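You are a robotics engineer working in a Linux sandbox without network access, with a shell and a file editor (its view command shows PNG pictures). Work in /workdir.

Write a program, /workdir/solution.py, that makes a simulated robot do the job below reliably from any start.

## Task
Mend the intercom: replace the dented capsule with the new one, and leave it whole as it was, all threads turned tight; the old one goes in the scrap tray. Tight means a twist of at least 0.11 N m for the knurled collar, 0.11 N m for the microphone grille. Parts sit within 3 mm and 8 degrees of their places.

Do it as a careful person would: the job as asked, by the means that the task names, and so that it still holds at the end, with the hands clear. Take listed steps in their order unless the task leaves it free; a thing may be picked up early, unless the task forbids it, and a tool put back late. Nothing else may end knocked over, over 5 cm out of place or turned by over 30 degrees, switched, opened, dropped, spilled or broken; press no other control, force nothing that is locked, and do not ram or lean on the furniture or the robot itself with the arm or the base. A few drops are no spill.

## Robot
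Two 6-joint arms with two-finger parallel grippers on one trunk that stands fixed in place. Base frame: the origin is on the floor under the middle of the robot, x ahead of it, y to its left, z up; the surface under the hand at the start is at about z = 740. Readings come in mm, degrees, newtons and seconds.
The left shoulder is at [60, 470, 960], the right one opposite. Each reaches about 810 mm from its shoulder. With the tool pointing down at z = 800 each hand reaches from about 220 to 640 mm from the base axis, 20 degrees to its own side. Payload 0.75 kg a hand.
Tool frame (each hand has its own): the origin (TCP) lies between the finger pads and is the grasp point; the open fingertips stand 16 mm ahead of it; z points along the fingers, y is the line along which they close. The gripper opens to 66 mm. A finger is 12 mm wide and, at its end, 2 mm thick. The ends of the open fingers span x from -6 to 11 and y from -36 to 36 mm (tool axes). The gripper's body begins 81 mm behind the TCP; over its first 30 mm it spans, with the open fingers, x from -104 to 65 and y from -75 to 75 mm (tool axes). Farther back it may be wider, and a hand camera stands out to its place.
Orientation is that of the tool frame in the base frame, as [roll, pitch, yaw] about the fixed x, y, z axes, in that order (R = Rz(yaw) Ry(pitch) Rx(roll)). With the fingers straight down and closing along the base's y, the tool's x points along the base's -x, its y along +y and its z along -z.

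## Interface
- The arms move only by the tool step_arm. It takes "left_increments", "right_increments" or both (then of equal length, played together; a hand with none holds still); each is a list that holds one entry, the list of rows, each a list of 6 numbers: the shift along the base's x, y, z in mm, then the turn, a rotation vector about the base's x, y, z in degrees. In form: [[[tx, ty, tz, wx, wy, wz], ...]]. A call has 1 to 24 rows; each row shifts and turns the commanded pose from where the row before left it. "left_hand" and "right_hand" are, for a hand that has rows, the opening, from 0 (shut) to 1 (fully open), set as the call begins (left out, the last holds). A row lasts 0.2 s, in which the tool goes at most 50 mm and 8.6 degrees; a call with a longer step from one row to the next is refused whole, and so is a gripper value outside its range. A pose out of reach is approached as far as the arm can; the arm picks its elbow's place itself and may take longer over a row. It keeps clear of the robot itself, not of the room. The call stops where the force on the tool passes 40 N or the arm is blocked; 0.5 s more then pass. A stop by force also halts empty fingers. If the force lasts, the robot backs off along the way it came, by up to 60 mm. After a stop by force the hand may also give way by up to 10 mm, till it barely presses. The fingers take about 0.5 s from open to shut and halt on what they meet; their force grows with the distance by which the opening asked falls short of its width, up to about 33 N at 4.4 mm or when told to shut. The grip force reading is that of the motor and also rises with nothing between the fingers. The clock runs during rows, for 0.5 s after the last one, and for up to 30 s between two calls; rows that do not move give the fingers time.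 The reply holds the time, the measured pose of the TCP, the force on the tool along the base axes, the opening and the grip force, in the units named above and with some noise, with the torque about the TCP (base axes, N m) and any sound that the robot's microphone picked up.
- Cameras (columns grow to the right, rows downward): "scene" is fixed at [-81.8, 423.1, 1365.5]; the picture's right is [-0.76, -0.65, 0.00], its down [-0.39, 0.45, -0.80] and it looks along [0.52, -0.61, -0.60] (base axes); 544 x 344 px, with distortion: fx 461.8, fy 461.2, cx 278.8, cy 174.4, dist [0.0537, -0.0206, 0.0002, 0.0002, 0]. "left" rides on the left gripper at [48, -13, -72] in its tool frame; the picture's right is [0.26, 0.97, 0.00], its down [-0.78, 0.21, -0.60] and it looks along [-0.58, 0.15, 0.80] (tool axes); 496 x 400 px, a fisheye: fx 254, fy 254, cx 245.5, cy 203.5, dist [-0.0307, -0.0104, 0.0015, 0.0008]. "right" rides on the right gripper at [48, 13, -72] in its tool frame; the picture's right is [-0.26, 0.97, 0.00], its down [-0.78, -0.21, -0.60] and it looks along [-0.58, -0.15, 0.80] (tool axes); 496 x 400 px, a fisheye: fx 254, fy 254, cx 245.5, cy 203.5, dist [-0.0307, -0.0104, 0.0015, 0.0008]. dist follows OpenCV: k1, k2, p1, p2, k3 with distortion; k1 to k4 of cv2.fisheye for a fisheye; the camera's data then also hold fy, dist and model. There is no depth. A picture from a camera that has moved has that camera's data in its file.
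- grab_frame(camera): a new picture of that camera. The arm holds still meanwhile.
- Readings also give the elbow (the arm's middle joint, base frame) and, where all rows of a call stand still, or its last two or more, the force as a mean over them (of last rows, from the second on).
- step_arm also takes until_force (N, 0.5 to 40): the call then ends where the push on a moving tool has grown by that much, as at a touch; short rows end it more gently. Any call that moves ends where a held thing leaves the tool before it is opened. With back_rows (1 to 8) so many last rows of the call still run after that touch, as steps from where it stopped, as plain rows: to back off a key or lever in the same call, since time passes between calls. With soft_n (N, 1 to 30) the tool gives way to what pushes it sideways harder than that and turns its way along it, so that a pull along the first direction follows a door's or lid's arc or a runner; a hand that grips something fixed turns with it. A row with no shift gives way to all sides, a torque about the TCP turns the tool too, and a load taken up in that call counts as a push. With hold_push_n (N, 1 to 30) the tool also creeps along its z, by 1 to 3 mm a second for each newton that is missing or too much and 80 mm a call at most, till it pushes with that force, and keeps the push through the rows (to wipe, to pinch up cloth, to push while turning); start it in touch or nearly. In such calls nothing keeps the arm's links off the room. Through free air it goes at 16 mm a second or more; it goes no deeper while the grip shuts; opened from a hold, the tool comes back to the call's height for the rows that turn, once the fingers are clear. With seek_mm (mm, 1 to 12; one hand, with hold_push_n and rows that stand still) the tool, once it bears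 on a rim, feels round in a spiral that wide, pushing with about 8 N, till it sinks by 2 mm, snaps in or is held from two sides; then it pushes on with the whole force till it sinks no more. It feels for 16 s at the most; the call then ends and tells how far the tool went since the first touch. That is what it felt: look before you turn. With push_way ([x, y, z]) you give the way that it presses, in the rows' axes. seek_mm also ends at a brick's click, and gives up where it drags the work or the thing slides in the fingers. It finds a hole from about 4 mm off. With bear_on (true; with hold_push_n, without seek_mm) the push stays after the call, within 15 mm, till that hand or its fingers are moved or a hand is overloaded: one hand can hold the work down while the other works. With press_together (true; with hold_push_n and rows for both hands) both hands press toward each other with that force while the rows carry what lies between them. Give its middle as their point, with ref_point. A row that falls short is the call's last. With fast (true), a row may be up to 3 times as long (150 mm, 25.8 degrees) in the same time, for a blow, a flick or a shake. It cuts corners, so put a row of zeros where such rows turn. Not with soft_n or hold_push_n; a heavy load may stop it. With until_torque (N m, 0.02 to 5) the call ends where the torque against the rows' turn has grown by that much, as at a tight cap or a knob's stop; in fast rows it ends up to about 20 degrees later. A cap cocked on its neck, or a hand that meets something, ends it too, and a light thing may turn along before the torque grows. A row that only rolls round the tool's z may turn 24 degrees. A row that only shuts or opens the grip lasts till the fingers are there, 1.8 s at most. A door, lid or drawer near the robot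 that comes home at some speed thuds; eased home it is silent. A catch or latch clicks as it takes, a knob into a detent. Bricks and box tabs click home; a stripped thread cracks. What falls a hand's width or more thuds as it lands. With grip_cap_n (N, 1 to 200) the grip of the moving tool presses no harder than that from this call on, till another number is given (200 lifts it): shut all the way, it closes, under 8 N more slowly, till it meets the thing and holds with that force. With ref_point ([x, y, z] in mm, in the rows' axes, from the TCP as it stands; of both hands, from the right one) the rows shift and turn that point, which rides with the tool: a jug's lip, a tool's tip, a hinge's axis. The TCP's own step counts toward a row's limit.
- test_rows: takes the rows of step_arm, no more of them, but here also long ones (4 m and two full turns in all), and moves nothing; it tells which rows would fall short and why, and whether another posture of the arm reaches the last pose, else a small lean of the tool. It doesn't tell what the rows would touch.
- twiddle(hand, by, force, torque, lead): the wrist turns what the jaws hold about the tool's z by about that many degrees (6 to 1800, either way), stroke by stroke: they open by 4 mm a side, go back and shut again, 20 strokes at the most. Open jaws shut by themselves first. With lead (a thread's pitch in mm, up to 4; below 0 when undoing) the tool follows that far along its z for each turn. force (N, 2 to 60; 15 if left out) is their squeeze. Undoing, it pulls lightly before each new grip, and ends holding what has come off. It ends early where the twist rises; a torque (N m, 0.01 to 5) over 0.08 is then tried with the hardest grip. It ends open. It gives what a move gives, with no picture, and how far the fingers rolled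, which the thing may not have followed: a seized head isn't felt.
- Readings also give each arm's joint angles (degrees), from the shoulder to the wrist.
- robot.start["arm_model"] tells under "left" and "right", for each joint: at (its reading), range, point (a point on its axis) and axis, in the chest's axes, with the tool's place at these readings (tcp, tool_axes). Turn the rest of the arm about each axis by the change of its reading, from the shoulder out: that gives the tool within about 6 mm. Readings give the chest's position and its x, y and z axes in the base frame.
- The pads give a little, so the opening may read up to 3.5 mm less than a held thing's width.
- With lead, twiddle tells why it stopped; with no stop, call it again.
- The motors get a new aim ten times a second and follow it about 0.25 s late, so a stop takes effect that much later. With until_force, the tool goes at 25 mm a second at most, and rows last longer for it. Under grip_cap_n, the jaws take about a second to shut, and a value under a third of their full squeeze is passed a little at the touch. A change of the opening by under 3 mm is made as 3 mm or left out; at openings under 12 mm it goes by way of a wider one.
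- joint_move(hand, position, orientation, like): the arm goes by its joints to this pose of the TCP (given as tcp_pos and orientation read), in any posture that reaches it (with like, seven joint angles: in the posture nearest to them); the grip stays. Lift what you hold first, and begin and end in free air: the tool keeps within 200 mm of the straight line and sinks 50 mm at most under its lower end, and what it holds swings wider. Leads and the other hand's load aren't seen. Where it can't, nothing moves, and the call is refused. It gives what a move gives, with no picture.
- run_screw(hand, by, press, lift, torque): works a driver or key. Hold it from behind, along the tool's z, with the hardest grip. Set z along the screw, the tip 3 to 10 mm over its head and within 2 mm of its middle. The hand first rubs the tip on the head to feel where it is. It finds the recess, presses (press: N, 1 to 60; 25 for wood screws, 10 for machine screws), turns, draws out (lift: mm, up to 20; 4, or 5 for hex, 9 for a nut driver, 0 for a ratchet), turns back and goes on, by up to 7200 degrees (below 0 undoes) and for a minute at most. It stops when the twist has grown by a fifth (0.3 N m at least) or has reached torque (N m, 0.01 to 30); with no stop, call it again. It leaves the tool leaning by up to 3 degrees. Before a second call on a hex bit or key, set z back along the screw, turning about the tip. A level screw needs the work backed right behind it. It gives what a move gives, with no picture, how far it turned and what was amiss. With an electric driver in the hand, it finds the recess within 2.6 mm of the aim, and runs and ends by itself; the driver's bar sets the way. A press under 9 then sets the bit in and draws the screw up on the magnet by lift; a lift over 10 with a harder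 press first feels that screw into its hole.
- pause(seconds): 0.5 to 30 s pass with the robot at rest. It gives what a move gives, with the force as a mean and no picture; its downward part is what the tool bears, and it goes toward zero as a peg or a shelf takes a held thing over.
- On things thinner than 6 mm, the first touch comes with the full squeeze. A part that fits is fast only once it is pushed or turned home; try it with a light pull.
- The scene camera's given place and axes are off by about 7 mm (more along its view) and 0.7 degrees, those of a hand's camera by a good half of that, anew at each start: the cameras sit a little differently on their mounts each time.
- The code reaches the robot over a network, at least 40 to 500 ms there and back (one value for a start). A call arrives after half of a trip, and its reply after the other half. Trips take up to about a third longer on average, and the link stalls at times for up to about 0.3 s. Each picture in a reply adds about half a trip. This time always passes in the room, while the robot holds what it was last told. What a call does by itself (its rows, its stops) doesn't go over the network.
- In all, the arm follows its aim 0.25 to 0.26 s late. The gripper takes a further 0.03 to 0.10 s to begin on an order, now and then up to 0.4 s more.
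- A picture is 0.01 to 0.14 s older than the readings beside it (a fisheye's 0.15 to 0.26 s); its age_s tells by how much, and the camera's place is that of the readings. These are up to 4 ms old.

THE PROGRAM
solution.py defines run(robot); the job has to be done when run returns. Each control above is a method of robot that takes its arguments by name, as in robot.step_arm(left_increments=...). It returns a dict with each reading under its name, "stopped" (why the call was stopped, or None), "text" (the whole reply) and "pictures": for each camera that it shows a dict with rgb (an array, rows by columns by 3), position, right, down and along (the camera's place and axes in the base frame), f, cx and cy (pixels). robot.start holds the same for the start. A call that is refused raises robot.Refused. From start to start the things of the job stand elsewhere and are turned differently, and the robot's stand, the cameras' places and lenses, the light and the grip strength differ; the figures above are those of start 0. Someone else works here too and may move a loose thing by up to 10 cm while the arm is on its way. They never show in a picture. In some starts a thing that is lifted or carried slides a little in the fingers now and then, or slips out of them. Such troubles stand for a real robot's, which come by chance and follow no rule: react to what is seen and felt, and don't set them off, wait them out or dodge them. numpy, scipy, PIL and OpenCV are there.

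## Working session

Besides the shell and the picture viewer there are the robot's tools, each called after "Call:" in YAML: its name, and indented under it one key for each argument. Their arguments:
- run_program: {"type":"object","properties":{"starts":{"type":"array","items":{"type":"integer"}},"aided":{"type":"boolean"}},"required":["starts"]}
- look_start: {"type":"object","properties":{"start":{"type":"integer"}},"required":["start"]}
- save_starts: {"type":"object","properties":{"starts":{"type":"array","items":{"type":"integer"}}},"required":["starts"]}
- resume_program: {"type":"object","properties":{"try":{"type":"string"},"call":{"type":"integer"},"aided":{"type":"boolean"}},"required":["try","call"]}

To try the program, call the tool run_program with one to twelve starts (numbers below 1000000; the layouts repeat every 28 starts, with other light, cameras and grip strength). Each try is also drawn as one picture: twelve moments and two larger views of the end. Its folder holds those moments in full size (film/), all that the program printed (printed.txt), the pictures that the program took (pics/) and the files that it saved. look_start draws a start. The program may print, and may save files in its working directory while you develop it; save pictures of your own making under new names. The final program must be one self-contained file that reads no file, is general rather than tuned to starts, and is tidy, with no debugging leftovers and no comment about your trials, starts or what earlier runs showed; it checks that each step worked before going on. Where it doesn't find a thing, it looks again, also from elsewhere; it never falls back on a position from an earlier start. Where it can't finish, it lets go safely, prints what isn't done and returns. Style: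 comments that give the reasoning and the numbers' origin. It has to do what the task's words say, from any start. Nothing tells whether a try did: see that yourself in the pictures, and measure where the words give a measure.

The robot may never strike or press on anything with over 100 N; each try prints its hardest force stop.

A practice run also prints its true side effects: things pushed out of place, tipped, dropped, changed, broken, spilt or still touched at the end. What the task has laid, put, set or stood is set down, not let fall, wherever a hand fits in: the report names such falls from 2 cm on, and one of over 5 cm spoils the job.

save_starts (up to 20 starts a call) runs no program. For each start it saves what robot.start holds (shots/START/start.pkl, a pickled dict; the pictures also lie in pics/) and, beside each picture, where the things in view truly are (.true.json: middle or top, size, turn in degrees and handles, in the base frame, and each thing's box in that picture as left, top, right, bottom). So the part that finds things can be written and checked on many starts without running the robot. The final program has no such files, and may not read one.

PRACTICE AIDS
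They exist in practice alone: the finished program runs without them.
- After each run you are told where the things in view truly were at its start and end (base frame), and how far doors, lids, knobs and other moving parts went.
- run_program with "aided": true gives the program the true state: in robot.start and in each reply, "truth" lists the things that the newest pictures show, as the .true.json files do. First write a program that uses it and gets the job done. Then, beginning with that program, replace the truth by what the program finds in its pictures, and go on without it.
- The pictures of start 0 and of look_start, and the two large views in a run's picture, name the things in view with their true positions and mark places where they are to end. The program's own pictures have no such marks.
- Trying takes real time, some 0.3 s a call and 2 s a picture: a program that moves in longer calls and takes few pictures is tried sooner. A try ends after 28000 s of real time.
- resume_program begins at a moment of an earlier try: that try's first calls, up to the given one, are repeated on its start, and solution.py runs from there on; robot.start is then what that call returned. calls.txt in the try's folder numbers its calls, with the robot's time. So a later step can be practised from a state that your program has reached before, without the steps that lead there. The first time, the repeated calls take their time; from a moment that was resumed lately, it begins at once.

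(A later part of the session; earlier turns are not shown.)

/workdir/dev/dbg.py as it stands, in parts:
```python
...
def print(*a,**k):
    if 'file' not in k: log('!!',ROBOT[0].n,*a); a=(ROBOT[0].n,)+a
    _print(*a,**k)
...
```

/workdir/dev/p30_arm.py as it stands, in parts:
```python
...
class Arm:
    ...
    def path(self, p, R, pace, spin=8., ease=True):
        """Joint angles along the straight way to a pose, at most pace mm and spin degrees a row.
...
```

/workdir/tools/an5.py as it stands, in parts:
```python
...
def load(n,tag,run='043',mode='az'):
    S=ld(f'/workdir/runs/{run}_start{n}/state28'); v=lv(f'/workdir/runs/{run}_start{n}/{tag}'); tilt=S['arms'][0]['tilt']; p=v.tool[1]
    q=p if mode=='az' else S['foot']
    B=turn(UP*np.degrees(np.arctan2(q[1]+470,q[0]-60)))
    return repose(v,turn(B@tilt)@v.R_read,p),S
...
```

Call:
run_program:
  starts: [240,241,242,243,244,245,246,247,248,249,250,251]

```text
start 240: the program ran to its end; ended at 1176 s after 884 calls; force stops 0; side effects: none; picture: runs/079_start240/film.png
truly, at the start (base frame, mm): intercom microphone middle [319.0, -102.0, 778.0], turned -77.0 degrees; new capsule middle [492.0, -324.0, 763.0], turned 73.0 degrees; microphone grille middle [319.0, -102.0, 831.0], turned -77.0 degrees; scrap tray top [459.0, 61.0, 744.0], turned -94.0 degrees; capsule board middle [455.0, -299.0, 748.0], turned -77.0 degrees; scrap tray middle [459.0, 61.0, 751.0], turned -94.0 degrees; intercom leaflet middle [677.0, -128.0, 873.0], turned -100.0 degrees
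truly, at the end (base frame, mm): intercom microphone middle [318.0, -104.0, 778.0], turned -80.0 degrees; new capsule middle [318.0, -104.0, 825.0], turned 45.0 degrees; microphone grille middle [318.0, -104.0, 831.0], turned -19.0 degrees; dented capsule middle [445.0, 46.0, 756.0], turned -29.0 degrees; scrap tray top [459.0, 62.0, 744.0], turned -94.0 degrees; scrap tray middle [459.0, 62.0, 751.0], turned -94.0 degrees; intercom leaflet middle [677.0, -128.0, 873.0], turned -100.0 degrees; capsule board middle [455.0, -299.0, 748.0], turned -77.0 degrees; t-shirt middle [598.0, 355.0, 751.0], its own corners (two of the hem, then the upper outer ends) [[755.0, 400.0, 749.0], [755.0, 308.0, 750.0], [653.0, 255.0, 750.0], [653.0, 456.0, 750.0]], the middle of its top edge [781.0, 355.0, 742.0], 29% lying open
The intercom is mended.

start 241: the program ran to its end; ended at 1099 s after 794 calls; force stops 0; side effects: none; picture: runs/079_start241/film.png
truly, at the start (base frame, mm): intercom microphone middle [433.0, -110.0, 778.0], turned -147.0 degrees; new capsule middle [504.0, -258.0, 755.0], turned -46.0 degrees; microphone grille middle [433.0, -110.0, 831.0], turned -147.0 degrees; scrap tray top [437.0, 67.0, 744.0], turned -99.0 degrees; scrap tray middle [437.0, 67.0, 751.0], turned -99.0 degrees; capsule board middle [464.0, -304.0, 748.0], turned -104.0 degrees; intercom leaflet middle [672.0, -69.0, 873.0], turned -100.0 degrees
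truly, at the end (base frame, mm): intercom microphone middle [432.0, -111.0, 778.0], turned -146.0 degrees; new capsule middle [432.0, -111.0, 825.0], turned -89.0 degrees; microphone grille middle [432.0, -111.0, 831.0], turned -70.0 degrees; dented capsule middle [417.0, 50.0, 756.0], turned 96.0 degrees; scrap tray top [437.0, 67.0, 744.0], turned -99.0 degrees; scrap tray middle [437.0, 67.0, 751.0], turned -99.0 degrees; intercom leaflet middle [672.0, -69.0, 873.0], turned -100.0 degrees; capsule board middle [464.0, -304.0, 748.0], turned -104.0 degrees; t-shirt middle [598.0, 355.0, 751.0], its own corners (two of the hem, then the upper outer ends) [[755.0, 401.0, 749.0], [755.0, 309.0, 750.0], [653.0, 255.0, 750.0], [653.0, 456.0, 750.0]], the middle of its top edge [781.0, 355.0, 742.0], 29% lying open
The intercom is mended.

start 242: the program ran to its end; ended at 1471 s after 901 calls; force stops 0; side effects: none; picture: runs/079_start242/film.png
truly, at the start (base frame, mm): intercom microphone middle [352.0, -200.0, 778.0], turned -55.0 degrees; new capsule middle [415.0, -330.0, 763.0], turned -69.0 degrees; microphone grille middle [352.0, -200.0, 831.0], turned -55.0 degrees; scrap tray top [434.0, 82.0, 744.0], turned -94.0 degrees; scrap tray middle [434.0, 82.0, 751.0], turned -94.0 degrees; capsule board middle [447.0, -351.0, 748.0], turned -89.0 degrees; intercom leaflet middle [667.0, -185.0, 873.0], turned -89.0 degrees; t-shirt middle [598.0, 305.0, 751.0], its own corners (two of the hem, then the upper outer ends) [[755.0, 350.0, 749.0], [755.0, 258.0, 750.0], [653.0, 205.0, 750.0], [653.0, 406.0, 750.0]], the middle of its top edge [781.0, 305.0, 742.0], 29% lying open
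truly, at the end (base frame, mm): intercom microphone middle [350.0, -202.0, 778.0], turned -55.0 degrees; new capsule middle [350.0, -202.0, 825.0], turned -48.0 degrees; microphone grille middle [350.0, -202.0, 831.0], turned 23.0 degrees; dented capsule middle [419.0, 68.0, 756.0], turned -38.0 degrees; scrap tray top [434.0, 83.0, 744.0], turned -94.0 degrees; scrap tray middle [434.0, 83.0, 751.0], turned -94.0 degrees; t-shirt middle [598.0, 305.0, 751.0], its own corners (two of the hem, then the upper outer ends) [[755.0, 350.0, 749.0], [755.0, 258.0, 750.0], [653.0, 205.0, 750.0], [653.0, 406.0, 750.0]], the middle of its top edge [781.0, 305.0, 742.0], 29% lying open; intercom leaflet middle [667.0, -185.0, 873.0], turned -89.0 degrees; capsule board middle [448.0, -351.0, 748.0], turned -89.0 degrees
The intercom is mended.

start 243: the program ran to its end; ended at 1428 s after 1079 calls; force stops 0; side effects: none; picture: runs/079_start243/film.png
truly, at the start (base frame, mm): intercom microphone middle [325.0, -155.0, 778.0], turned -40.0 degrees; new capsule middle [483.0, -286.0, 752.0], turned 176.0 degrees; microphone grille middle [325.0, -155.0, 831.0], turned -40.0 degrees; scrap tray top [443.0, 75.0, 744.0], turned -72.0 degrees; scrap tray middle [443.0, 75.0, 751.0], turned -72.0 degrees; capsule board middle [435.0, -345.0, 748.0], turned -123.0 degrees; intercom leaflet middle [661.0, -201.0, 873.0], turned -99.0 degrees
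truly, at the end (base frame, mm): intercom microphone middle [322.0, -155.0, 778.0], turned -37.0 degrees; new capsule middle [322.0, -155.0, 825.0], turned 8.0 degrees; microphone grille middle [322.0, -155.0, 831.0], turned 26.0 degrees; dented capsule middle [430.0, 55.0, 756.0], turned -34.0 degrees; scrap tray top [443.0, 76.0, 744.0], turned -72.0 degrees; scrap tray middle [443.0, 76.0, 751.0], turned -72.0 degrees; t-shirt middle [598.0, 305.0, 751.0], its own corners (two of the hem, then the upper outer ends) [[755.0, 350.0, 749.0], [755.0, 258.0, 750.0], [653.0, 205.0, 750.0], [653.0, 406.0, 750.0]], the middle of its top edge [781.0, 305.0, 742.0], 29% lying open; intercom leaflet middle [661.0, -201.0, 873.0], turned -99.0 degrees; capsule board middle [435.0, -345.0, 748.0], turned -123.0 degrees
The intercom is mended.

start 244: the program ran to its end; ended at 1997 s after 1304 calls; force stops 0; side effects: none; picture: runs/079_start244/film.png
truly, at the start (base frame, mm): intercom microphone middle [347.0, -183.0, 778.0], turned -85.0 degrees; new capsule middle [351.0, -396.0, 752.0], turned 94.0 degrees; microphone grille middle [347.0, -183.0, 831.0], turned -85.0 degrees; scrap tray top [415.0, 55.0, 744.0], turned -76.0 degrees; scrap tray middle [415.0, 55.0, 751.0], turned -76.0 degrees; capsule board middle [425.0, -363.0, 748.0], turned -86.0 degrees; intercom leaflet middle [608.0, -214.0, 873.0], turned -91.0 degrees; t-shirt middle [548.0, 305.0, 751.0], its own corners (two of the hem, then the upper outer ends) [[705.0, 350.0, 749.0], [705.0, 258.0, 750.0], [603.0, 205.0, 750.0], [603.0, 406.0, 750.0]], the middle of its top edge [731.0, 305.0, 742.0], 29% lying open
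truly, at the end (base frame, mm): intercom microphone middle [349.0, -184.0, 778.0], turned -85.0 degrees; new capsule middle [349.0, -184.0, 825.0], turned -93.0 degrees; microphone grille middle [349.0, -184.0, 831.0], turned 80.0 degrees; dented capsule middle [421.0, 74.0, 756.0], turned 137.0 degrees; scrap tray top [415.0, 56.0, 744.0], turned -76.0 degrees; scrap tray middle [415.0, 56.0, 751.0], turned -76.0 degrees; intercom leaflet middle [608.0, -214.0, 873.0], turned -91.0 degrees; t-shirt middle [548.0, 305.0, 751.0], its own corners (two of the hem, then the upper outer ends) [[705.0, 350.0, 749.0], [705.0, 258.0, 750.0], [603.0, 205.0, 750.0], [603.0, 406.0, 750.0]], the middle of its top edge [731.0, 305.0, 742.0], 29% lying open; capsule board middle [425.0, -363.0, 748.0], turned -86.0 degrees
Trying again, since the knurled collar is not where it was.
Trying again, since the grille does not stay upright.
Trying again, since the arm does not get to its place.
The intercom is mended.

start 245: the program ran to its end; ended at 1156 s after 851 calls; force stops 0; side effects: none; picture: runs/079_start245/film.png
truly, at the start (base frame, mm): intercom microphone middle [389.0, -153.0, 778.0], turned -117.0 degrees; new capsule middle [440.0, -327.0, 763.0], turned 83.0 degrees; microphone grille middle [389.0, -153.0, 831.0], turned -117.0 degrees; scrap tray top [373.0, 129.0, 744.0], turned -92.0 degrees; scrap tray middle [373.0, 129.0, 751.0], turned -92.0 degrees; capsule board middle [416.0, -302.0, 748.0], turned -96.0 degrees; intercom leaflet middle [628.0, -75.0, 873.0], turned -87.0 degrees; t-shirt middle [548.0, 355.0, 751.0], its own corners (two of the hem, then the upper outer ends) [[705.0, 400.0, 749.0], [705.0, 308.0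, 750.0], [603.0, 255.0, 750.0], [603.0, 456.0, 750.0]], the middle of its top edge [731.0, 355.0, 742.0], 29% lying open
truly, at the end (base frame, mm): intercom microphone middle [389.0, -153.0, 778.0], turned -117.0 degrees; new capsule middle [389.0, -153.0, 825.0], turned 107.0 degrees; microphone grille middle [389.0, -153.0, 831.0], turned -35.0 degrees; dented capsule middle [354.0, 112.0, 756.0], turned 94.0 degrees; scrap tray top [373.0, 129.0, 744.0], turned -92.0 degrees; scrap tray middle [373.0, 129.0, 751.0], turned -92.0 degrees; intercom leaflet middle [628.0, -75.0, 873.0], turned -87.0 degrees; t-shirt middle [548.0, 355.0, 751.0], its own corners (two of the hem, then the upper outer ends) [[705.0, 400.0, 749.0], [705.0, 308.0, 750.0], [603.0, 255.0, 750.0], [603.0, 456.0, 750.0]], the middle of its top edge [731.0, 355.0, 742.0], 29% lying open; capsule board middle [416.0, -302.0, 748.0], turned -96.0 degrees
The intercom is mended.

start 246: the program ran to its end; ended at 1628 s after 923 calls; force stops 0; side effects: none; picture: runs/079_start246/film.png
truly, at the start (base frame, mm): intercom microphone middle [282.0, -38.0, 778.0], turned -122.0 degrees; new capsule middle [357.0, -207.0, 755.0], turned 177.0 degrees; microphone grille middle [282.0, -38.0, 831.0], turned -122.0 degrees; scrap tray top [401.0, 181.0, 744.0], turned -111.0 degrees; scrap tray middle [401.0, 181.0, 751.0], turned -111.0 degrees; intercom leaflet middle [622.0, -18.0, 873.0], turned -84.0 degrees; capsule board middle [430.0, -262.0, 748.0], turned -90.0 degrees
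truly, at the end (base frame, mm): intercom microphone middle [282.0, -39.0, 778.0], turned -122.0 degrees; microphone grille middle [282.0, -39.0, 831.0], turned -59.0 degrees; dented capsule middle [400.0, 178.0, 759.0], turned -138.0 degrees; scrap tray top [401.0, 181.0, 744.0], turned -111.0 degrees; scrap tray middle [401.0, 181.0, 751.0], turned -111.0 degrees; intercom leaflet middle [622.0, -18.0, 873.0], turned -84.0 degrees; t-shirt middle [548.0, 405.0, 751.0], its own corners (two of the hem, then the upper outer ends) [[705.0, 451.0, 749.0], [705.0, 359.0, 750.0], [603.0, 305.0, 750.0], [603.0, 506.0, 750.0]], the middle of its top edge [731.0, 405.0, 742.0], 29% lying open; capsule board middle [430.0, -262.0, 748.0], turned -90.0 degrees
The intercom is mended.

start 247: the program ran to its end; ended at 1608 s after 1191 calls; force stops 0; side effects: none; picture: runs/079_start247/film.png
truly, at the start (base frame, mm): intercom microphone middle [460.0, -42.0, 778.0], turned -112.0 degrees; new capsule middle [435.0, -236.0, 763.0], turned -37.0 degrees; microphone grille middle [460.0, -42.0, 831.0], turned -112.0 degrees; scrap tray top [472.0, 158.0, 744.0], turned -107.0 degrees; scrap tray middle [472.0, 158.0, 751.0], turned -107.0 degrees; capsule board middle [419.0, -265.0, 748.0], turned -78.0 degrees; intercom leaflet middle [663.0, -25.0, 873.0], turned -92.0 degrees
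truly, at the end (base frame, mm): intercom microphone middle [454.0, -49.0, 778.0], turned -113.0 degrees; microphone grille middle [454.0, -49.0, 831.0], turned -60.0 degrees; dented capsule middle [472.0, 157.0, 756.0], turned 91.0 degrees; scrap tray top [472.0, 157.0, 744.0], turned -107.0 degrees; scrap tray middle [472.0, 157.0, 751.0], turned -107.0 degrees; intercom leaflet middle [663.0, -25.0, 873.0], turned -92.0 degrees; t-shirt middle [598.0, 405.0, 751.0], its own corners (two of the hem, then the upper outer ends) [[755.0, 450.0, 749.0], [755.0, 358.0, 750.0], [653.0, 305.0, 750.0], [653.0, 506.0, 750.0]], the middle of its top edge [781.0, 405.0, 742.0], 29% lying open; capsule board middle [419.0, -265.0, 748.0], turned -78.0 degrees
Trying again, since the dented capsule is not where it was.
The intercom is mended.

start 248: the program ran to its end; ended at 1530 s after 1227 calls; force stops 0; side effects: none; picture: runs/079_start248/film.png
truly, at the start (base frame, mm): intercom microphone middle [325.0, -116.0, 778.0], turned -129.0 degrees; new capsule middle [397.0, -287.0, 752.0], turned -148.0 degrees; microphone grille middle [325.0, -116.0, 831.0], turned -129.0 degrees; scrap tray top [389.0, 59.0, 744.0], turned -108.0 degrees; capsule board middle [394.0, -363.0, 748.0], turned -85.0 degrees; intercom leaflet middle [601.0, -175.0, 873.0], turned -87.0 degrees; scrap tray middle [389.0, 59.0, 751.0], turned -108.0 degrees
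truly, at the end (base frame, mm): intercom microphone middle [322.0, -117.0, 778.0], turned -125.0 degrees; new capsule middle [322.0, -117.0, 825.0], turned 146.0 degrees; microphone grille middle [322.0, -117.0, 831.0], turned -57.0 degrees; dented capsule middle [394.0, 64.0, 759.0], turned -120.0 degrees; scrap tray top [389.0, 59.0, 744.0], turned -108.0 degrees; scrap tray middle [389.0, 59.0, 751.0], turned -108.0 degrees; intercom leaflet middle [605.0, -173.0, 873.0], turned -87.0 degrees; t-shirt middle [548.0, 305.0, 751.0], its own corners (two of the hem, then the upper outer ends) [[705.0, 350.0, 749.0], [705.0, 258.0, 750.0], [603.0, 205.0, 750.0], [603.0, 406.0, 750.0]], the middle of its top edge [731.0, 305.0, 742.0], 29% lying open; capsule board middle [394.0, -366.0, 748.0], turned -85.0 degrees
Trying again, since the arm was stopped on its way.
The intercom is mended.

start 249: the program ran to its end; ended at 1643 s after 1155 calls; force stops 0; side effects: none; picture: runs/079_start249/film.png
truly, at the start (base frame, mm): intercom microphone middle [382.0, -225.0, 778.0], turned -54.0 degrees; new capsule middle [362.0, -384.0, 752.0], turned -97.0 degrees; microphone grille middle [382.0, -225.0, 831.0], turned -54.0 degrees; scrap tray top [365.0, -41.0, 744.0], turned -86.0 degrees; scrap tray middle [365.0, -41.0, 751.0], turned -86.0 degrees; capsule board middle [431.0, -406.0, 748.0], turned -99.0 degrees; intercom leaflet middle [619.0, -180.0, 873.0], turned -84.0 degrees; t-shirt middle [548.0, 255.0, 751.0], its own corners (two of the hem, then the upper outer ends) [[705.0, 300.0, 749.0], [705.0, 208.0, 750.0], [603.0, 155.0, 750.0], [603.0, 356.0, 750.0]], the middle of its top edge [731.0, 255.0, 742.0], 29%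 lying open
truly, at the end (base frame, mm): intercom microphone middle [381.0, -226.0, 778.0], turned -52.0 degrees; new capsule middle [381.0, -226.0, 825.0], turned 50.0 degrees; microphone grille middle [381.0, -226.0, 831.0], turned 23.0 degrees; dented capsule middle [365.0, -46.0, 759.0], turned -34.0 degrees; scrap tray top [365.0, -41.0, 744.0], turned -86.0 degrees; scrap tray middle [365.0, -41.0, 751.0], turned -86.0 degrees; intercom leaflet middle [619.0, -180.0, 873.0], turned -84.0 degrees; t-shirt middle [548.0, 255.0, 751.0], its own corners (two of the hem, then the upper outer ends) [[705.0, 300.0, 749.0], [705.0, 208.0, 750.0], [603.0, 155.0, 750.0], [603.0, 356.0, 750.0]], the middle of its top edge [731.0, 255.0, 742.0], 29% lying open; capsule board middle [431.0, -406.0, 748.0], turned -99.0 degrees
Trying again, since the arm was stopped on its way.
Trying again, since the shock ring is not where it was.
Trying again, since the pop filter is not where it was.
The intercom is mended.

start 250: the program ran to its end; ended at 1802 s after 1123 calls; force stops 2, the hardest at 40 N; side effects: none; picture: runs/079_start250/film.png
truly, at the start (base frame, mm): intercom microphone middle [347.0, 4.0, 778.0], turned -168.0 degrees; new capsule middle [392.0, -170.0, 763.0], turned 8.0 degrees; microphone grille middle [347.0, 4.0, 831.0], turned -168.0 degrees; scrap tray top [375.0, 229.0, 744.0], turned -105.0 degrees; capsule board middle [425.0, -202.0, 748.0], turned -88.0 degrees; scrap tray middle [375.0, 229.0, 751.0], turned -105.0 degrees; intercom leaflet middle [611.0, -88.0, 873.0], turned -96.0 degrees
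truly, at the end (base frame, mm): intercom microphone middle [334.0, -84.0, 778.0], turned -166.0 degrees; microphone grille middle [334.0, -84.0, 831.0], turned -137.0 degrees; dented capsule middle [375.0, 231.0, 759.0], turned -104.0 degrees; scrap tray top [375.0, 228.0, 744.0], turned -105.0 degrees; scrap tray middle [375.0, 228.0, 751.0], turned -105.0 degrees; t-shirt middle [548.0, 455.0, 751.0], its own corners (two of the hem, then the upper outer ends) [[705.0, 501.0, 749.0], [705.0, 409.0, 750.0], [603.0, 355.0, 750.0], [603.0, 556.0, 750.0]], the middle of its top edge [731.0, 455.0, 742.0], 29% lying open; intercom leaflet middle [612.0, -88.0, 873.0], turned -96.0 degrees; capsule board middle [449.0, -313.0, 748.0], turned -45.0 degrees
Trying again, since the arm was stopped on its way.
Trying again, since the arm was stopped on its way.
Trying again, since the new capsule is not where it was.
The intercom is mended.

start 251: the program ran to its end; ended at 1884 s after 1153 calls; force stops 0; side effects: none; picture: runs/079_start251/film.png
truly, at the start (base frame, mm): intercom microphone middle [360.0, -211.0, 778.0], turned -12.0 degrees; new capsule middle [395.0, -360.0, 763.0], turned 140.0 degrees; microphone grille middle [360.0, -211.0, 831.0], turned -12.0 degrees; scrap tray top [380.0, 18.0, 744.0], turned -103.0 degrees; scrap tray middle [380.0, 18.0, 751.0], turned -103.0 degrees; intercom leaflet middle [629.0, -87.0, 873.0], turned -84.0 degrees; capsule board middle [424.0, -361.0, 748.0], turned -111.0 degrees
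truly, at the end (base frame, mm): intercom microphone middle [360.0, -211.0, 778.0], turned -12.0 degrees; new capsule middle [360.0, -211.0, 825.0], turned 161.0 degrees; microphone grille middle [360.0, -211.0, 831.0], turned 145.0 degrees; dented capsule middle [382.0, 21.0, 759.0], turned -80.0 degrees; scrap tray top [380.0, 18.0, 744.0], turned -103.0 degrees; scrap tray middle [380.0, 18.0, 751.0], turned -103.0 degrees; intercom leaflet middle [629.0, -87.0, 873.0], turned -84.0 degrees; t-shirt middle [548.0, 305.0, 751.0], its own corners (two of the hem, then the upper outer ends) [[705.0, 351.0, 749.0], [705.0, 259.0, 750.0], [603.0, 205.0, 750.0], [603.0, 406.0, 750.0]], the middle of its top edge [731.0, 305.0, 742.0], 29% lying open; capsule board middle [424.0, -362.0, 748.0], turned -111.0 degrees
Trying again, since the grille does not stay upright.
Trying again, since the arm was stopped on its way.
The intercom is mended.
```

View /workdir/runs/079_start250/film.png

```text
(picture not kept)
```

```bash
cd /workdir; cp solution.py final_079.py; ls runs/079_start250 runs/079_start250/film; ls runs/079_start250/pics | wc -l; head -20 runs/079_start250/calls.txt | cut -c1-260; for s in 248 249 250 251 244; do echo == $s; grep -n -i -E "stop|block|reach" runs/079_start$s/calls.txt | grep -v test_rows | cut -c1-300 | head -20; done
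```

```text
runs/079_start250:
calls.txt
film
film.png
pics
printed.txt
solution.py

runs/079_start250/film:
00_0s.png
01_46s.png
02_101s.png
03_168s.png
04_266s.png
05_416s.png
06_638s.png
07_789s.png
08_972s.png
09_1198s.png
10_1474s.png
11_1802s.png
316
1 0.9 s joint_move
2 2.3 s step_arm
3 5.7 s step_arm
4 6.9 s joint_move
5 7.9 s step_arm
6 11.5 s step_arm
7 11.8 s grab_frame
8 15.1 s step_arm
9 15.4 s grab_frame
10 18.7 s step_arm
11 19.0 s grab_frame
12 23.1 s step_arm
13 24.7 s step_arm
14 25.0 s grab_frame
15 27.8 s step_arm
16 30.4 s step_arm
17 33.0 s step_arm
18 35.6 s step_arm
19 38.2 s step_arm
20 40.8 s step_arm
== 248
== 249
== 250
== 251
== 244
```

```bash
cd /workdir; awk '$2>400 && $2<700' runs/079_start250/calls.txt | awk '{printf "%s:%s:%s ", $1,$2,substr($4,1,4)} END {print ""}'; ls runs/079_start250/pics | grep png | tr '\n' ' ' | cut -c1-2500; echo; cat runs/079_start250/printed.txt; cat runs/079_start250/pics/$(ls runs/079_start250/pics | grep json | sed -n 50p)
```

```text
222:402.6:step 223:404.2:step 224:404.5:grab 225:406.5:step 226:408.1:step 227:409.8:step 228:411.4:step 229:413.0:step 230:414.8:step 231:416.4:step 232:418.0:step 233:419.6:step 234:419.9:grab 235:421.9:step 236:422.2:grab 237:425.7:step 238:427.1:step 239:431.1:step 240:434.1:step 241:436.3:step 242:438.5:step 243:438.8:grab 244:442.5:step 245:442.8:grab 246:443.8:test 247:444.1:test 248:445.7:step 249:451.3:step 250:454.5:step 251:457.4:step 252:457.7:grab 253:460.1:step 254:461.5:step 255:462.9:step 256:464.1:step 257:465.4:step 258:466.6:step 259:467.7:step 260:469.0:step 261:470.4:step 262:471.6:step 263:474.7:step 264:475.7:step 265:477.7:step 266:481.6:step 267:483.1:step 268:483.4:grab 269:487.1:step 270:488.7:step 271:490.3:step 272:490.6:grab 273:493.0:step 274:494.8:step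 275:496.4:step 276:496.6:grab 277:500.4:step 278:501.9:step 279:503.3:step 280:504.6:step 281:505.9:step 282:507.3:step 283:508.8:step 284:510.3:step 285:511.7:step 286:512.9:step 287:514.3:step 288:515.5:step 289:517.1:step 290:518.7:step 291:520.3:step 292:521.9:step 293:523.5:step 294:524.7:step 295:526.1:step 296:527.3:step 297:528.7:step 298:530.1:step 299:531.6:step 300:533.0:step 301:534.4:step 302:535.8:step 303:537.2:step 304:538.6:step 305:540.4:step 306:542.2:step 307:544.1:step 308:545.9:step 309:547.7:step 310:549.2:step 311:550.6:step 312:552.1:step 313:554.3:step 314:556.3:step 315:558.3:step 316:560.6:step 317:562.6:step 318:564.0:step 319:567.0:step 320:569.2:step 321:571.4:step 322:571.7:grab 323:574.0:step 324:574.2:grab 325:575.3:test 326:575.6:test 327:577.2:step 328:580.1:step 329:581.2:join 330:582.7:step 331:585.5:step 332:585.8:grab 333:588.1:step 334:589.1:join 335:590.8:step 336:594.3:step 337:596.0:step 338:596.3:grab 339:598.9:step 340:600.0:join 341:601.4:step 342:601.7:grab 343:603.1:join 344:605.3:step 345:605.7:grab 346:608.9:step 347:610.5:step 348:610.9:grab 349:611.6:test 350:611.9:test 351:616.0:step 352:618.4:step 353:618.7:grab 354:621.4:step 355:622.7:step 356:624.0:step 357:625.1:step 358:626.4:step 359:627.6:step 360:628.8:step 361:630.2:step 362:631.4:step 363:634.4:step 364:634.7:test 365:635.0:test 366:636.0:step 367:637.8:step 368:641.7:step 369:643.5:step 370:643.8:grab 371:645.6:step 372:648.6:step 373:649.6:join 374:652.3:step 375:654.0:step 376:654.3:grab 377:658.3:step 378:658.6:grab 379:660.7:step 380:664.5:step 381:666.1:step 382:666.4:grab 383:668.2:step 384:671.8:step 385:673.4:step 386:673.7:grab 387:675.2:step 388:676.8:step 389:680.8:step 390:682.3:step 391:682.7:grab 392:685.7:step 393:687.5:step 394:687.8:grab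 395:691.6:step 396:693.2:step 397:693.5:grab 398:699.1:step 
000_left.png 000_right.png 000_scene.png 009_right.png 011_right.png 014_right.png 018_right.png 029_right.png 031_right.png 034_right.png 037_right.png 041_right.png 048_right.png 054_right.png 058_right.png 062_right.png 066_right.png 073_right.png 081_right.png 090_right.png 1012_right.png 1015_right.png 1047_right.png 1049_right.png 1055_right.png 1059_right.png 1061_right.png 1066_right.png 1068_right.png 1080_right.png 1086_right.png 109_right.png 1114_left.png 1122_left.png 1124_left.png 1126_left.png 1131_left.png 1135_left.png 1142_left.png 1145_left.png 1155_left.png 1159_left.png 1165_left.png 1169_left.png 1188_left.png 129_right.png 138_right.png 140_right.png 147_right.png 167_right.png 173_right.png 176_right.png 180_right.png 188_right.png 190_right.png 197_right.png 220_right.png 224_right.png 228_right.png 249_right.png 253_right.png 263_right.png 274_right.png 276_right.png 284_right.png 286_right.png 293_right.png 310_right.png 315_right.png 319_right.png 367_right.png 370_right.png 378_right.png 384_right.png 388_right.png 392_right.png 395_right.png 400_right.png 418_right.png 424_right.png 426_right.png 430_right.png 435_right.png 440_right.png 443_right.png 446_right.png 449_right.png 455_right.png 459_right.png 464_right.png 468_right.png 473_right.png 477_right.png 482_right.png 486_right.png 491_right.png 498_right.png 504_right.png 507_right.png 512_right.png 516_right.png 520_right.png 525_right.png 529_right.png 530_right.png 541_right.png 544_right.png 549_right.png 565_right.png 572_right.png 574_right.png 578_right.png 583_right.png 588_right.png 591_right.png 598_right.png 599_right.png 618_right.png 626_right.png 628_right.png 631_right.png 635_right.png 639_right.png 641_right.png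 647_right.png 650_right.png 681_right.png 687_right.png 690_right.png 694_right.png 725_right.png 728_right.png 761_right.png 792_right.png 799_right.png 803_right.png 808_right.png 815_right.png 819_right.png 821_right.png 825_right.png 827_right.png 840_right.png 847_right.png 851_right.png 858_right.png 862_right.png 866_right.png 873_right.png 885_right.png 891_right.png 927_right.png 932_right.png 934_right.png 937_right.png 940_right.png 974_right.png 980_right.png 

Trying again, since the arm was stopped on its way.
Trying again, since the arm was stopped on its way.
Trying again, since the new capsule is not where it was.
The intercom is mended.
{"position": [310.0, -28.4, 967.3], "right": [-0.7272, 0.6863, -0.0176], "down": [0.5364, 0.5839, 0.6093], "along": [0.4285, 0.4336, -0.7927], "f": 254.0, "cx": 245.5, "cy": 203.5, "fy": 254.0, "dist": [-0.0307, -0.0104, 0.0015, 0.0008], "model": "fisheye", "age_s": 0.231}
```

```bash
cd /workdir; cat > tools/sheet.py <<'EOF'
"""sheet.py FOLDER t0 t1 [out]: the program's own pictures between two robot times, as one sheet."""
import sys, glob, json, os, numpy as np, cv2
d, t0, t1 = sys.argv[1], float(sys.argv[2]), float(sys.argv[3])
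grabs = [(int(l.split()[0]), float(l.split()[1])) for l in open(d + '/calls.txt') if 'grab_frame' in l]
pics = sorted([p for p in glob.glob(d + '/pics/*.png') if not os.path.basename(p).startswith('000_')], key=lambda p: int(os.path.basename(p).split('_')[0]))
assert len(grabs) == len(pics), (len(grabs), len(pics))
tiles = []
for (n, t), p in zip(grabs, pics):
    if t0 <= t <= t1:
        j = json.load(open(p[:-4] + '.json'))
        s = 1 if j and p.endswith('right.png') else -1
        A = np.array([[-0.2559, -0.7758, -0.5768], [0.9667, -0.2052, -0.1528], [0.0002, -0.5967, 0.8025]])
        M = np.diag([1, s, 1]) @ A @ np.diag([s, 1, 1])
        R = np.array([j['right'], j['down'], j['along']]).T @ M.T
        tcp = np.array(j['position']) - R @ [48.3, 12.9 * s, -72]
        print(n, t, os.path.basename(p), 'tcp', tcp.round(0), 'z', R[:, 2].round(2), 'yaw', round(float(np.degrees(np.arctan2(-R[1, 0], -R[0, 0])))))
        im = cv2.resize(cv2.imread(p), (372, 300))
        cv2.putText(im, f'{n} {t:.0f}s', (4, 16), 0, 0.55, (0, 255, 255), 2)
        tiles.append(im)
while len(tiles) % 4: tiles.append(np.zeros_like(tiles[0]))
cv2.imwrite(sys.argv[4] if len(sys.argv) > 4 else '/tmp/w/sheet.png', np.vstack([np.hstack(tiles[i:i + 4]) for i in range(0, len(tiles), 4)]))
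EOF
python3 tools/sheet.py runs/079_start250 480 670
```

```text
268 483.4 310_right.png tcp [349.   5. 891.] z [ 0.03  0.01 -1.  ] yaw 61
272 490.6 315_right.png tcp [348.   8. 852.] z [ 0.03  0.01 -1.  ] yaw 61
276 496.6 319_right.png tcp [347.   8. 841.] z [ 0.02 -0.   -1.  ] yaw 62
322 571.7 367_right.png tcp [350.  13. 852.] z [ 0.03  0.01 -1.  ] yaw 62
324 574.2 370_right.png tcp [349.  12. 848.] z [ 0.01 -0.01 -1.  ] yaw 62
332 585.8 378_right.png tcp [ 369. -236.  862.] z [-0.05 -0.06 -1.  ] yaw 41
338 596.3 384_right.png tcp [338.  -7. 946.] z [ 0.02 -0.01 -1.  ] yaw 62
342 601.7 388_right.png tcp [336. -23. 915.] z [-0.01 -0.05 -1.  ] yaw 61
345 605.7 392_right.png tcp [339.  -7. 958.] z [ 0.02  0.01 -1.  ] yaw 61
348 610.9 395_right.png tcp [343. -66. 900.] z [ 0.02  0.   -1.  ] yaw 58
353 618.7 400_right.png tcp [ 399. -398.  796.] z [ 0.01 -0.01 -1.  ] yaw -16
370 643.8 418_right.png tcp [ 397. -165.  821.] z [ 0.03 -0.   -1.  ] yaw 45
376 654.3 424_right.png tcp [343. -67. 949.] z [ 0.02  0.   -1.  ] yaw 58
378 658.6 426_right.png tcp [345. -65. 878.] z [ 0.03  0.01 -1.  ] yaw 57
382 666.4 430_right.png tcp [ 405. -216.  849.] z [ 0.02 -0.   -1.  ] yaw 105
```

View /tmp/w/sheet.png

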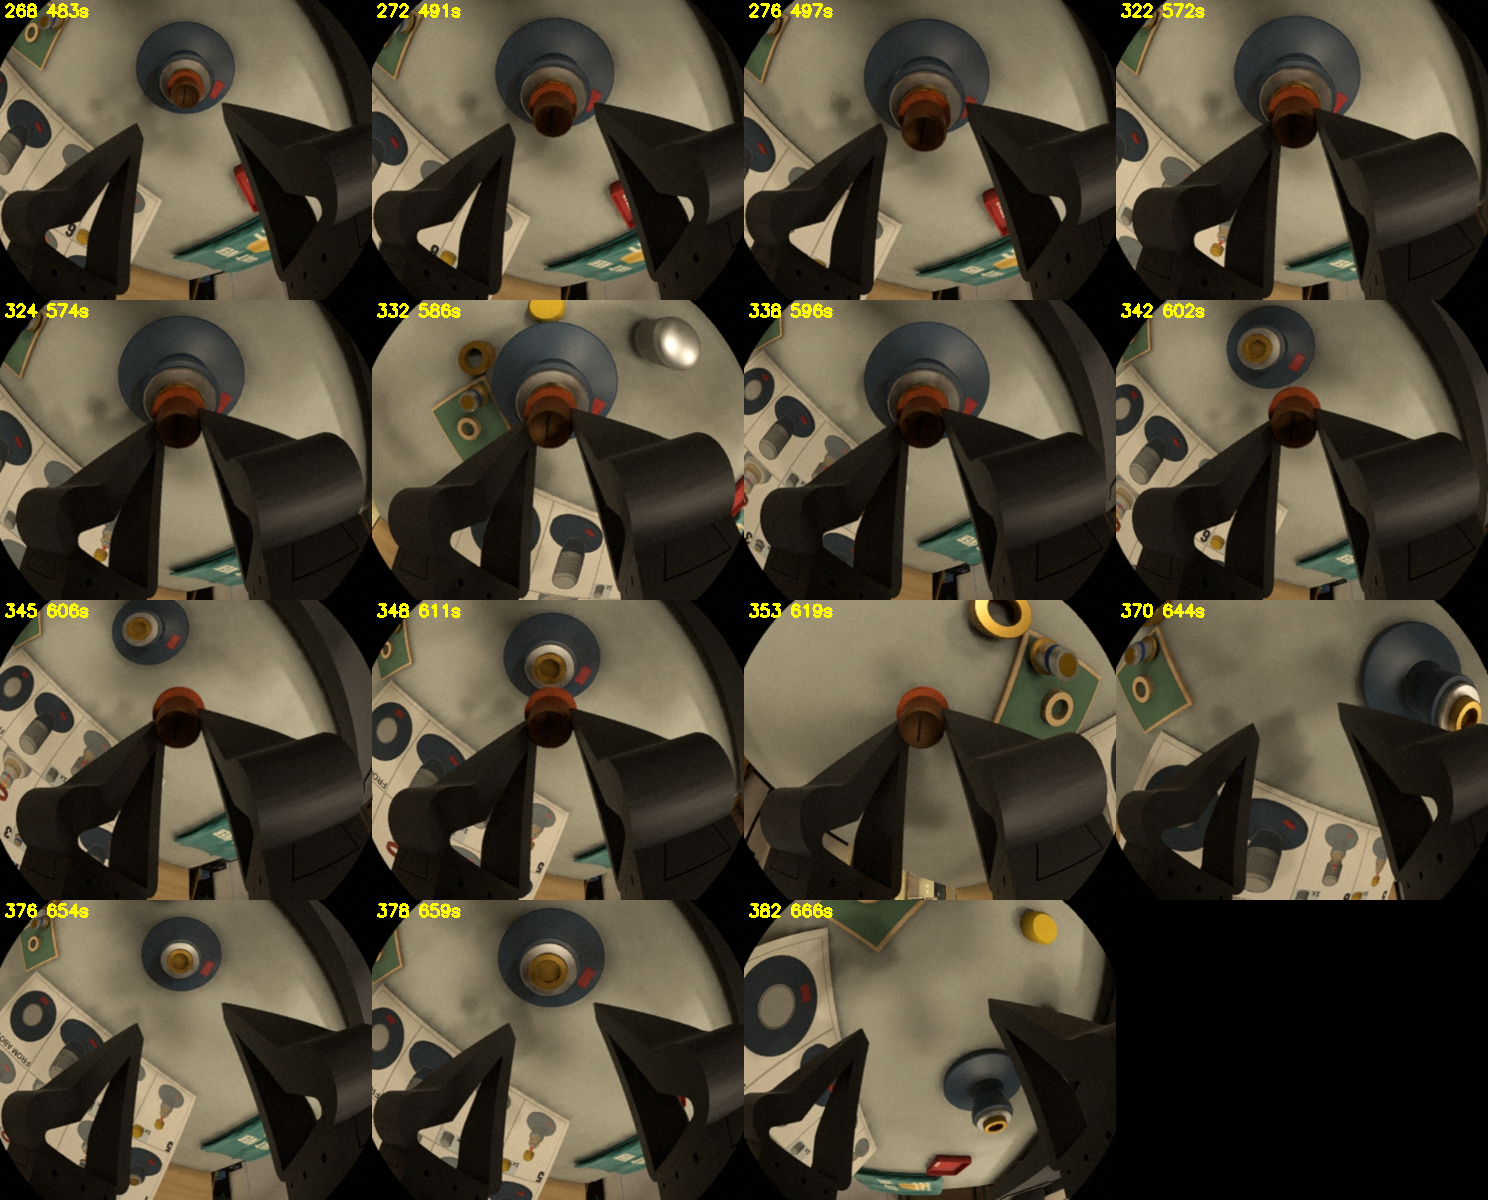

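```bash
cd /workdir; for s in 244 247 248 249 251; do echo == $s; grep joint_move runs/079_start$s/calls.txt | tr '\n' ';'; echo; done; cat tools/lg.sh; sed -n 1,80p tools/mk.py
```

```text
== 244
1 0.8 s joint_move;4 7.9 s joint_move;498 777.0 s joint_move;723 1100.0 s joint_move;724 1101.5 s joint_move;933 1433.5 s joint_move;1223 1856.2 s joint_move;
== 247
1 0.8 s joint_move;4 6.7 s joint_move;714 975.1 s joint_move;1079 1438.5 s joint_move;1113 1495.8 s joint_move;
== 248
1 0.8 s joint_move;4 7.0 s joint_move;329 371.0 s joint_move;596 747.5 s joint_move;600 750.5 s joint_move;956 1212.4 s joint_move;
== 249
1 0.8 s joint_move;4 8.0 s joint_move;261 378.6 s joint_move;456 681.3 s joint_move;460 685.1 s joint_move;529 796.7 s joint_move;798 1153.7 s joint_move;854 1244.7 s joint_move;897 1310.9 s joint_move;
== 251
1 0.9 s joint_move;4 8.7 s joint_move;573 934.5 s joint_move;780 1286.4 s joint_move;834 1377.9 s joint_move;838 1382.1 s joint_move;
#!/bin/bash
# lg.sh RUN START [from-step] [to-step]
awk -v a=${3:-0} -v b=${4:-99} '/^== /{k=$2} (k>=a&&k<=b)||k=="end"' /workdir/runs/$1_start$2/log.txt | sed -E 's/\[ +/[/g; s/ +\]/]/g; s/  +/ /g; s/\. /.0 /g' | cut -c1-${W:-170}
import sys,glob,re
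s=''.join(open(f).read() for f in sorted(glob.glob('/workdir/dev/p[0-9][0-9]_*.py')))
if not sys.argv[1:]: s=re.sub(r'(?m)^ *self\.note = .*\n','',s).rstrip()+'\n'
for f in sys.argv[1:]: s+='\n'+open('/workdir/dev/'+f+'.py').read()
compile(s,'s','exec'); open('/workdir/solution.py','w').write(s)
```

```bash
cd /workdir; python3 tools/sheet.py runs/079_start248 735 770 /tmp/w/s1.png;  python3 tools/sheet.py runs/079_start249 660 700 /tmp/w/s2.png; python3 tools/sheet.py runs/079_start251 1355 1400 /tmp/w/s3.png; python3 -c "
import cv2,numpy as np
cv2.imwrite('/tmp/w/sheet.png', np.vstack([cv2.imread(f'/tmp/w/s{i}.png') for i in (1,2,3)]))"; cat dev/dbg.py dev/go.py
```

```text
589 736.0 640_right.png tcp [ 396. -457.  763.] z [ 0.03 -0.03 -1.  ] yaw 3
593 741.6 644_right.png tcp [ 396. -457.  795.] z [ 0.03 -0.02 -1.  ] yaw 3
598 748.7 649_right.png tcp [ 344. -221.  881.] z [ 0.03 -0.02 -1.  ] yaw 42
603 754.2 654_right.png tcp [332. -98. 949.] z [ 0.04  0.   -1.  ] yaw 55
605 757.6 656_right.png tcp [332. -99. 879.] z [ 0.04  0.   -1.  ] yaw 55
609 764.6 661_right.png tcp [ 402. -263.  854.] z [ 0.04 -0.01 -1.  ] yaw 99
444 661.0 493_right.png tcp [ 415. -592.  779.] z [-0.02 -0.02 -1.  ] yaw -16
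448 666.2 497_right.png tcp [ 414. -591.  767.] z [-0.02 -0.02 -1.  ] yaw -17
453 675.3 502_right.png tcp [ 418. -592.  800.] z [-0.01 -0.02 -1.  ] yaw -17
458 682.7 508_right.png tcp [ 396. -351.  880.] z [-0.   -0.03 -1.  ] yaw 22
463 689.5 513_right.png tcp [ 397. -218.  951.] z [ 0.01 -0.03 -1.  ] yaw 39
465 692.7 515_right.png tcp [ 395. -218.  880.] z [ 0.   -0.03 -1.  ] yaw 39
826 1370.7 889_right.png tcp [ 586. -470.  806.] z [ 0.49 -0.31 -0.82] yaw 156
836 1379.6 899_right.png tcp [ 585. -470.  904.] z [ 0.49 -0.31 -0.82] yaw 156
842 1391.8 905_right.png tcp [ 377. -205.  948.] z [ 0.01 -0.06 -1.  ] yaw 43
845 1399.5 908_right.png tcp [ 363. -201.  880.] z [ 0.01 -0.06 -1.  ] yaw 104

import pickle, sys, traceback, io
np.set_printoptions(precision=1,suppress=True,linewidth=200)
LOG=open('log.txt','w')
def log(*a): print(*a,file=LOG,flush=True)
SHAPES={k:v for k,v in globals().items() if isinstance(v,Shape)}
class Spy:
    def __init__(s,r): s.r=r; s.start=r.start; s.Refused=r.Refused; s.truth=r.start.get('truth'); s.n=0; s.t=0; s.T={}
    def __getattr__(s,k):
        f=getattr(s.r,k)
        def g(**a):
            o=f(**a); s.n+=1; s.t=o.get('time',s.t)
            if k=='grab_frame':
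                s.truth=o.get('truth',s.truth); s.T.update({t['name']:t for t in s.truth or [] if 'centre' in t})
            ex=[l for l in o.get('text','').split('\n') if not l.startswith(('left_','right_','chest','time','stops so far')) and 'joints allow' not in l]
            if ex and k!='test_rows' and (k!='grab_frame' or any('heard' in l for l in ex)): log('   >>',s.n,k,' | '.join(ex)[:200])
            return o
        return g
class P(pickle.Pickler):
    def persistent_id(s,o):
        if isinstance(o,Spy): return 'robot'
        if isinstance(o,tuple) and o and o[0] is Trouble: return 'Trouble'
        if isinstance(o,Shape): return [k for k,v in SHAPES.items() if v is o][0]
        if isinstance(o,type) and o.__name__ in('View','Body','Table','Arm','Mount','Job'): return o.__name__
class U(pickle.Unpickler):
    def persistent_load(s,k): return s.robot if k=='robot' else globals()[k]
def tr(robot,*names):
    return ' '.join(f"[{t['name'][:7]} {' '.join(str(int(c)) for c in t['centre'])} y{t.get('yaw') or 0:.0f} t{t.get('tilt')}]" for t in robot.truth or [] if 'centre' in t and any(n in t['name'] for n in names))
def wrapm(cls,name,after):
    f=getattr(cls,name)
    def g(s,*a,**k):
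        r=f(s,*a,**k); after(s,r,*a,**k); return r
    setattr(cls,name,g)
def _look(a,v):
    d={k:x for k,x in v.__dict__.items() if k not in('smooth','tint','maps')}; d['rgb']=d['rgb'].astype('uint8'); d.update(truth=a.robot.truth,width=a.width,q=a.q,mount=(a.mount.R,a.mount.t),grey=a.mount.grey,tilt=a.tilt)
    pickle.dump(d,open(f'{a.robot.n}.view','wb'))
wrapm(Arm,'look',_look)
def nm(b): return '+'.join(getattr(s,'name','mic')[:6] for s,_ in (b.stack[:1] if b.stack[0][0] is STAND else b.stack))
def tl(b): return turn_of(swing(UP,b.axis))[:2]
_see=Hand.see
def see(s,view,body,radius,tilt=.5):
    global MATCH
    m,MATCH=MATCH,-1
    try: r=_see(s,view,body,radius,tilt)
    finally: MATCH=m
    log(f'  {s.arm.robot.n} see',nm(body),r.foot,'d',r.at(r.height-10)-body.at(r.height-10),'tilt',tl(r),f'{r.support:.2f} {r.match:.2f}')
    if r.match<MATCH-0.08*(radius<7) and r.support<0.9: raise Lost(body.stack[0][0])
    return r
Hand.see=see
wrapm(Hand,'check_held',lambda s,r,v:log(f'  {s.arm.robot.n} held',nm(s.held),s.held.foot,f'{s.held_lean():.1f} w',s.arm.width,' '.join(f'<{b.foot-s.note[2].foot} {np.degrees(np.arctan2(-b.axis[0],-b.axis[2])):.0f} {b.support:.2f} {b.match:.2f}>' for b in s.note[:2]),tr(s.arm.robot,s.held.stack[0][0].name)))
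wrapm(Hand,'shut',lambda s,r,*a:log(f'  {s.arm.robot.n} shut',nm(s.held),s.held.foot,'w',s.arm.width,'p',s.arm.p,'q',s.arm.q[3:]))
wrapm(Hand,'choose',lambda s,r,o,*a,**k:log(f'  choose of {len(o)} cost {[x[0] for x in o if x[1][0] is r[0]][0]:.0f}+{s.crowding(*r,*a):.0f}',r[0],f'yaw {heading(r[1][:,1])-90:.0f} lean {np.degrees(np.arcsin(r[1][2,0])):.0f} side {np.degrees(np.arcsin(r[1][2,1])):.0f}'))
_settle=Arm.settle
def settle(a,p,R,*x,**k):
    f=a.force
    try: _settle(a,p,R,*x,**k)
    except Trouble: log(f'  {a.robot.n} settle failed',p,a.p,'F',f,a.force,'q',a.q); raise
Arm.settle=settle
wrapm(Hand,'inspect',lambda s,r,st,p:log(f'  {s.arm.robot.n} inspect',nm(Body(st,UP)),p,'->',*([r.middle,f'tilt {angle(r.axis,UP):.0f} gap {r.lowest()-s.table.z:.0f} {r.match:.2f}'] if r else ['none']),tr(s.arm.robot,Body(st,UP).stack[0][0].name)))
wrapm(Hand,'locate',lambda s,r,p,*a:log(f'  {s.arm.robot.n} located',p.name,s.loose[p].middle,tl(s.loose[p]),f'{s.loose[p].match:.2f}',tr(s.arm.robot,p.name)))
wrapm(Hand,'let_go',lambda s,r,*a:log(f'  {s.arm.robot.n} let go',nm(r),r.foot,tl(r)))
def _sa(s,k,v):
    if k=='note' and isinstance(v[0],float): log(f'  {s.arm.robot.n} lift',np.array(v[:2]),f'{v[2]:.2f}')
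    if k=='note' and isinstance(v[0],str): log(f'  {s.arm.robot.n}',*[np.round(x,2) if not isinstance(x,str) else x for x in v])
    object.__setattr__(s,k,v)
Job.__setattr__=_sa
_feel=Arm.feel
def feel(a,goal,R,step=1.5):
    p0=a.p; f=a.follow; rec=[]
    def fo(path,**k):
        r=f(path,**k); d=a.p-a.chain(path[-1])[0]; rec.append(f'{d[2]:.1f}/{a.force[2]:.0f}'); a.lat=d[:2]; return r
    a.follow=fo
    try: r=_feel(a,goal,R,step)
    finally: del a.follow
    log(f'  {a.robot.n} feel',r,f'{p0[2]:.1f}->{a.p[2]:.1f} of {goal[2]:.1f}',' '.join(rec[-9:]),'lat',a.lat); return r
Arm.feel=feel
wrapm(Arm,'push',lambda a,r,f,*x:f and log(f'  {a.robot.n} push',f,r,a.p,'F',a.force))
wrapm(Job,'lower_on',lambda s,r,p,*a:log(f'  lowered {r} sag',np.round(s.arm.sag-s.arm.usual[0],2).tolist(),np.round(s.arm.slack-s.arm.usual[1],2).tolist()))
TW=[]
wrapm(Job,'twist',lambda s,r,c:TW.append(f'{r*100:.0f}'+('*' if c>1 else '')))
wrapm(Job,'unscrew',lambda s,r,p:(log('  twist',' '.join(TW)),TW.clear()))
wrapm(Job,'tighten',lambda s,r,p:(log('  twist',len(TW),' '.join(TW)),TW.clear()))
wrapm(Job,'measure_arm',lambda s,r:log('  arm',s.arm.hand,s.arm.tilt,np.round(s.arm.slack,2).tolist(),s.foot))
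wrapm(Job,'survey',lambda s,r:log('  tilt',s.arm.tilt,'slack',np.round(s.arm.slack,2).tolist(),'foot',s.foot,'tray',s.tray,'home',s.home[1]))
_print=print
def print(*a,**k):
    if 'file' not in k: log('!!',ROBOT[0].n,*a); a=(ROBOT[0].n,)+a
    _print(*a,**k)
ROBOT=[None]
def fill(job):
    a=job.arm; a.__dict__.setdefault('usual',(a.sag,a.slack))
    for k,v in Job(a.robot).__dict__.items(): job.__dict__.setdefault(k,v)
    job.mishaps=Job(a.robot).mishaps
    for x in (job.arm,job.idle): x.mount.nominal=Mount(x.hand).nominal
def drive(robot,state=None,until=99):
    robot=ROBOT[0]=Spy(robot); first=0
    if state:
        u=U(open(state,'rb')); u.robot=robot; job,first,robot.n,keep=u.load(); robot.start.update(keep); fill(job)
    else: job=Job(robot)
    for k,(name,step) in list(enumerate(job.steps()))[first:until]:
        job.arm.reply={'text':''}
        P(open(f'step{k}_{robot.n}.pkl','wb')).dump((job,k,robot.n,{'arm_model':robot.start['arm_model']}))
        log(f'== {k} {name} call {robot.n} t {robot.t:.0f}',tr(robot,'intercom mic'))
        try: job.attempt(step) if hasattr(job,'attempt') else step()
        except Exception as e:
            log(traceback.format_exc()[-600:], TW); print('FAILED',k,name,repr(e)); job.arm.look(); return job
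    job.arm.look(); log('== end',robot.n,robot.t,tr(robot,'')); print('done',robot.n,round(robot.t)); return job
def run(robot): drive(robot)
```

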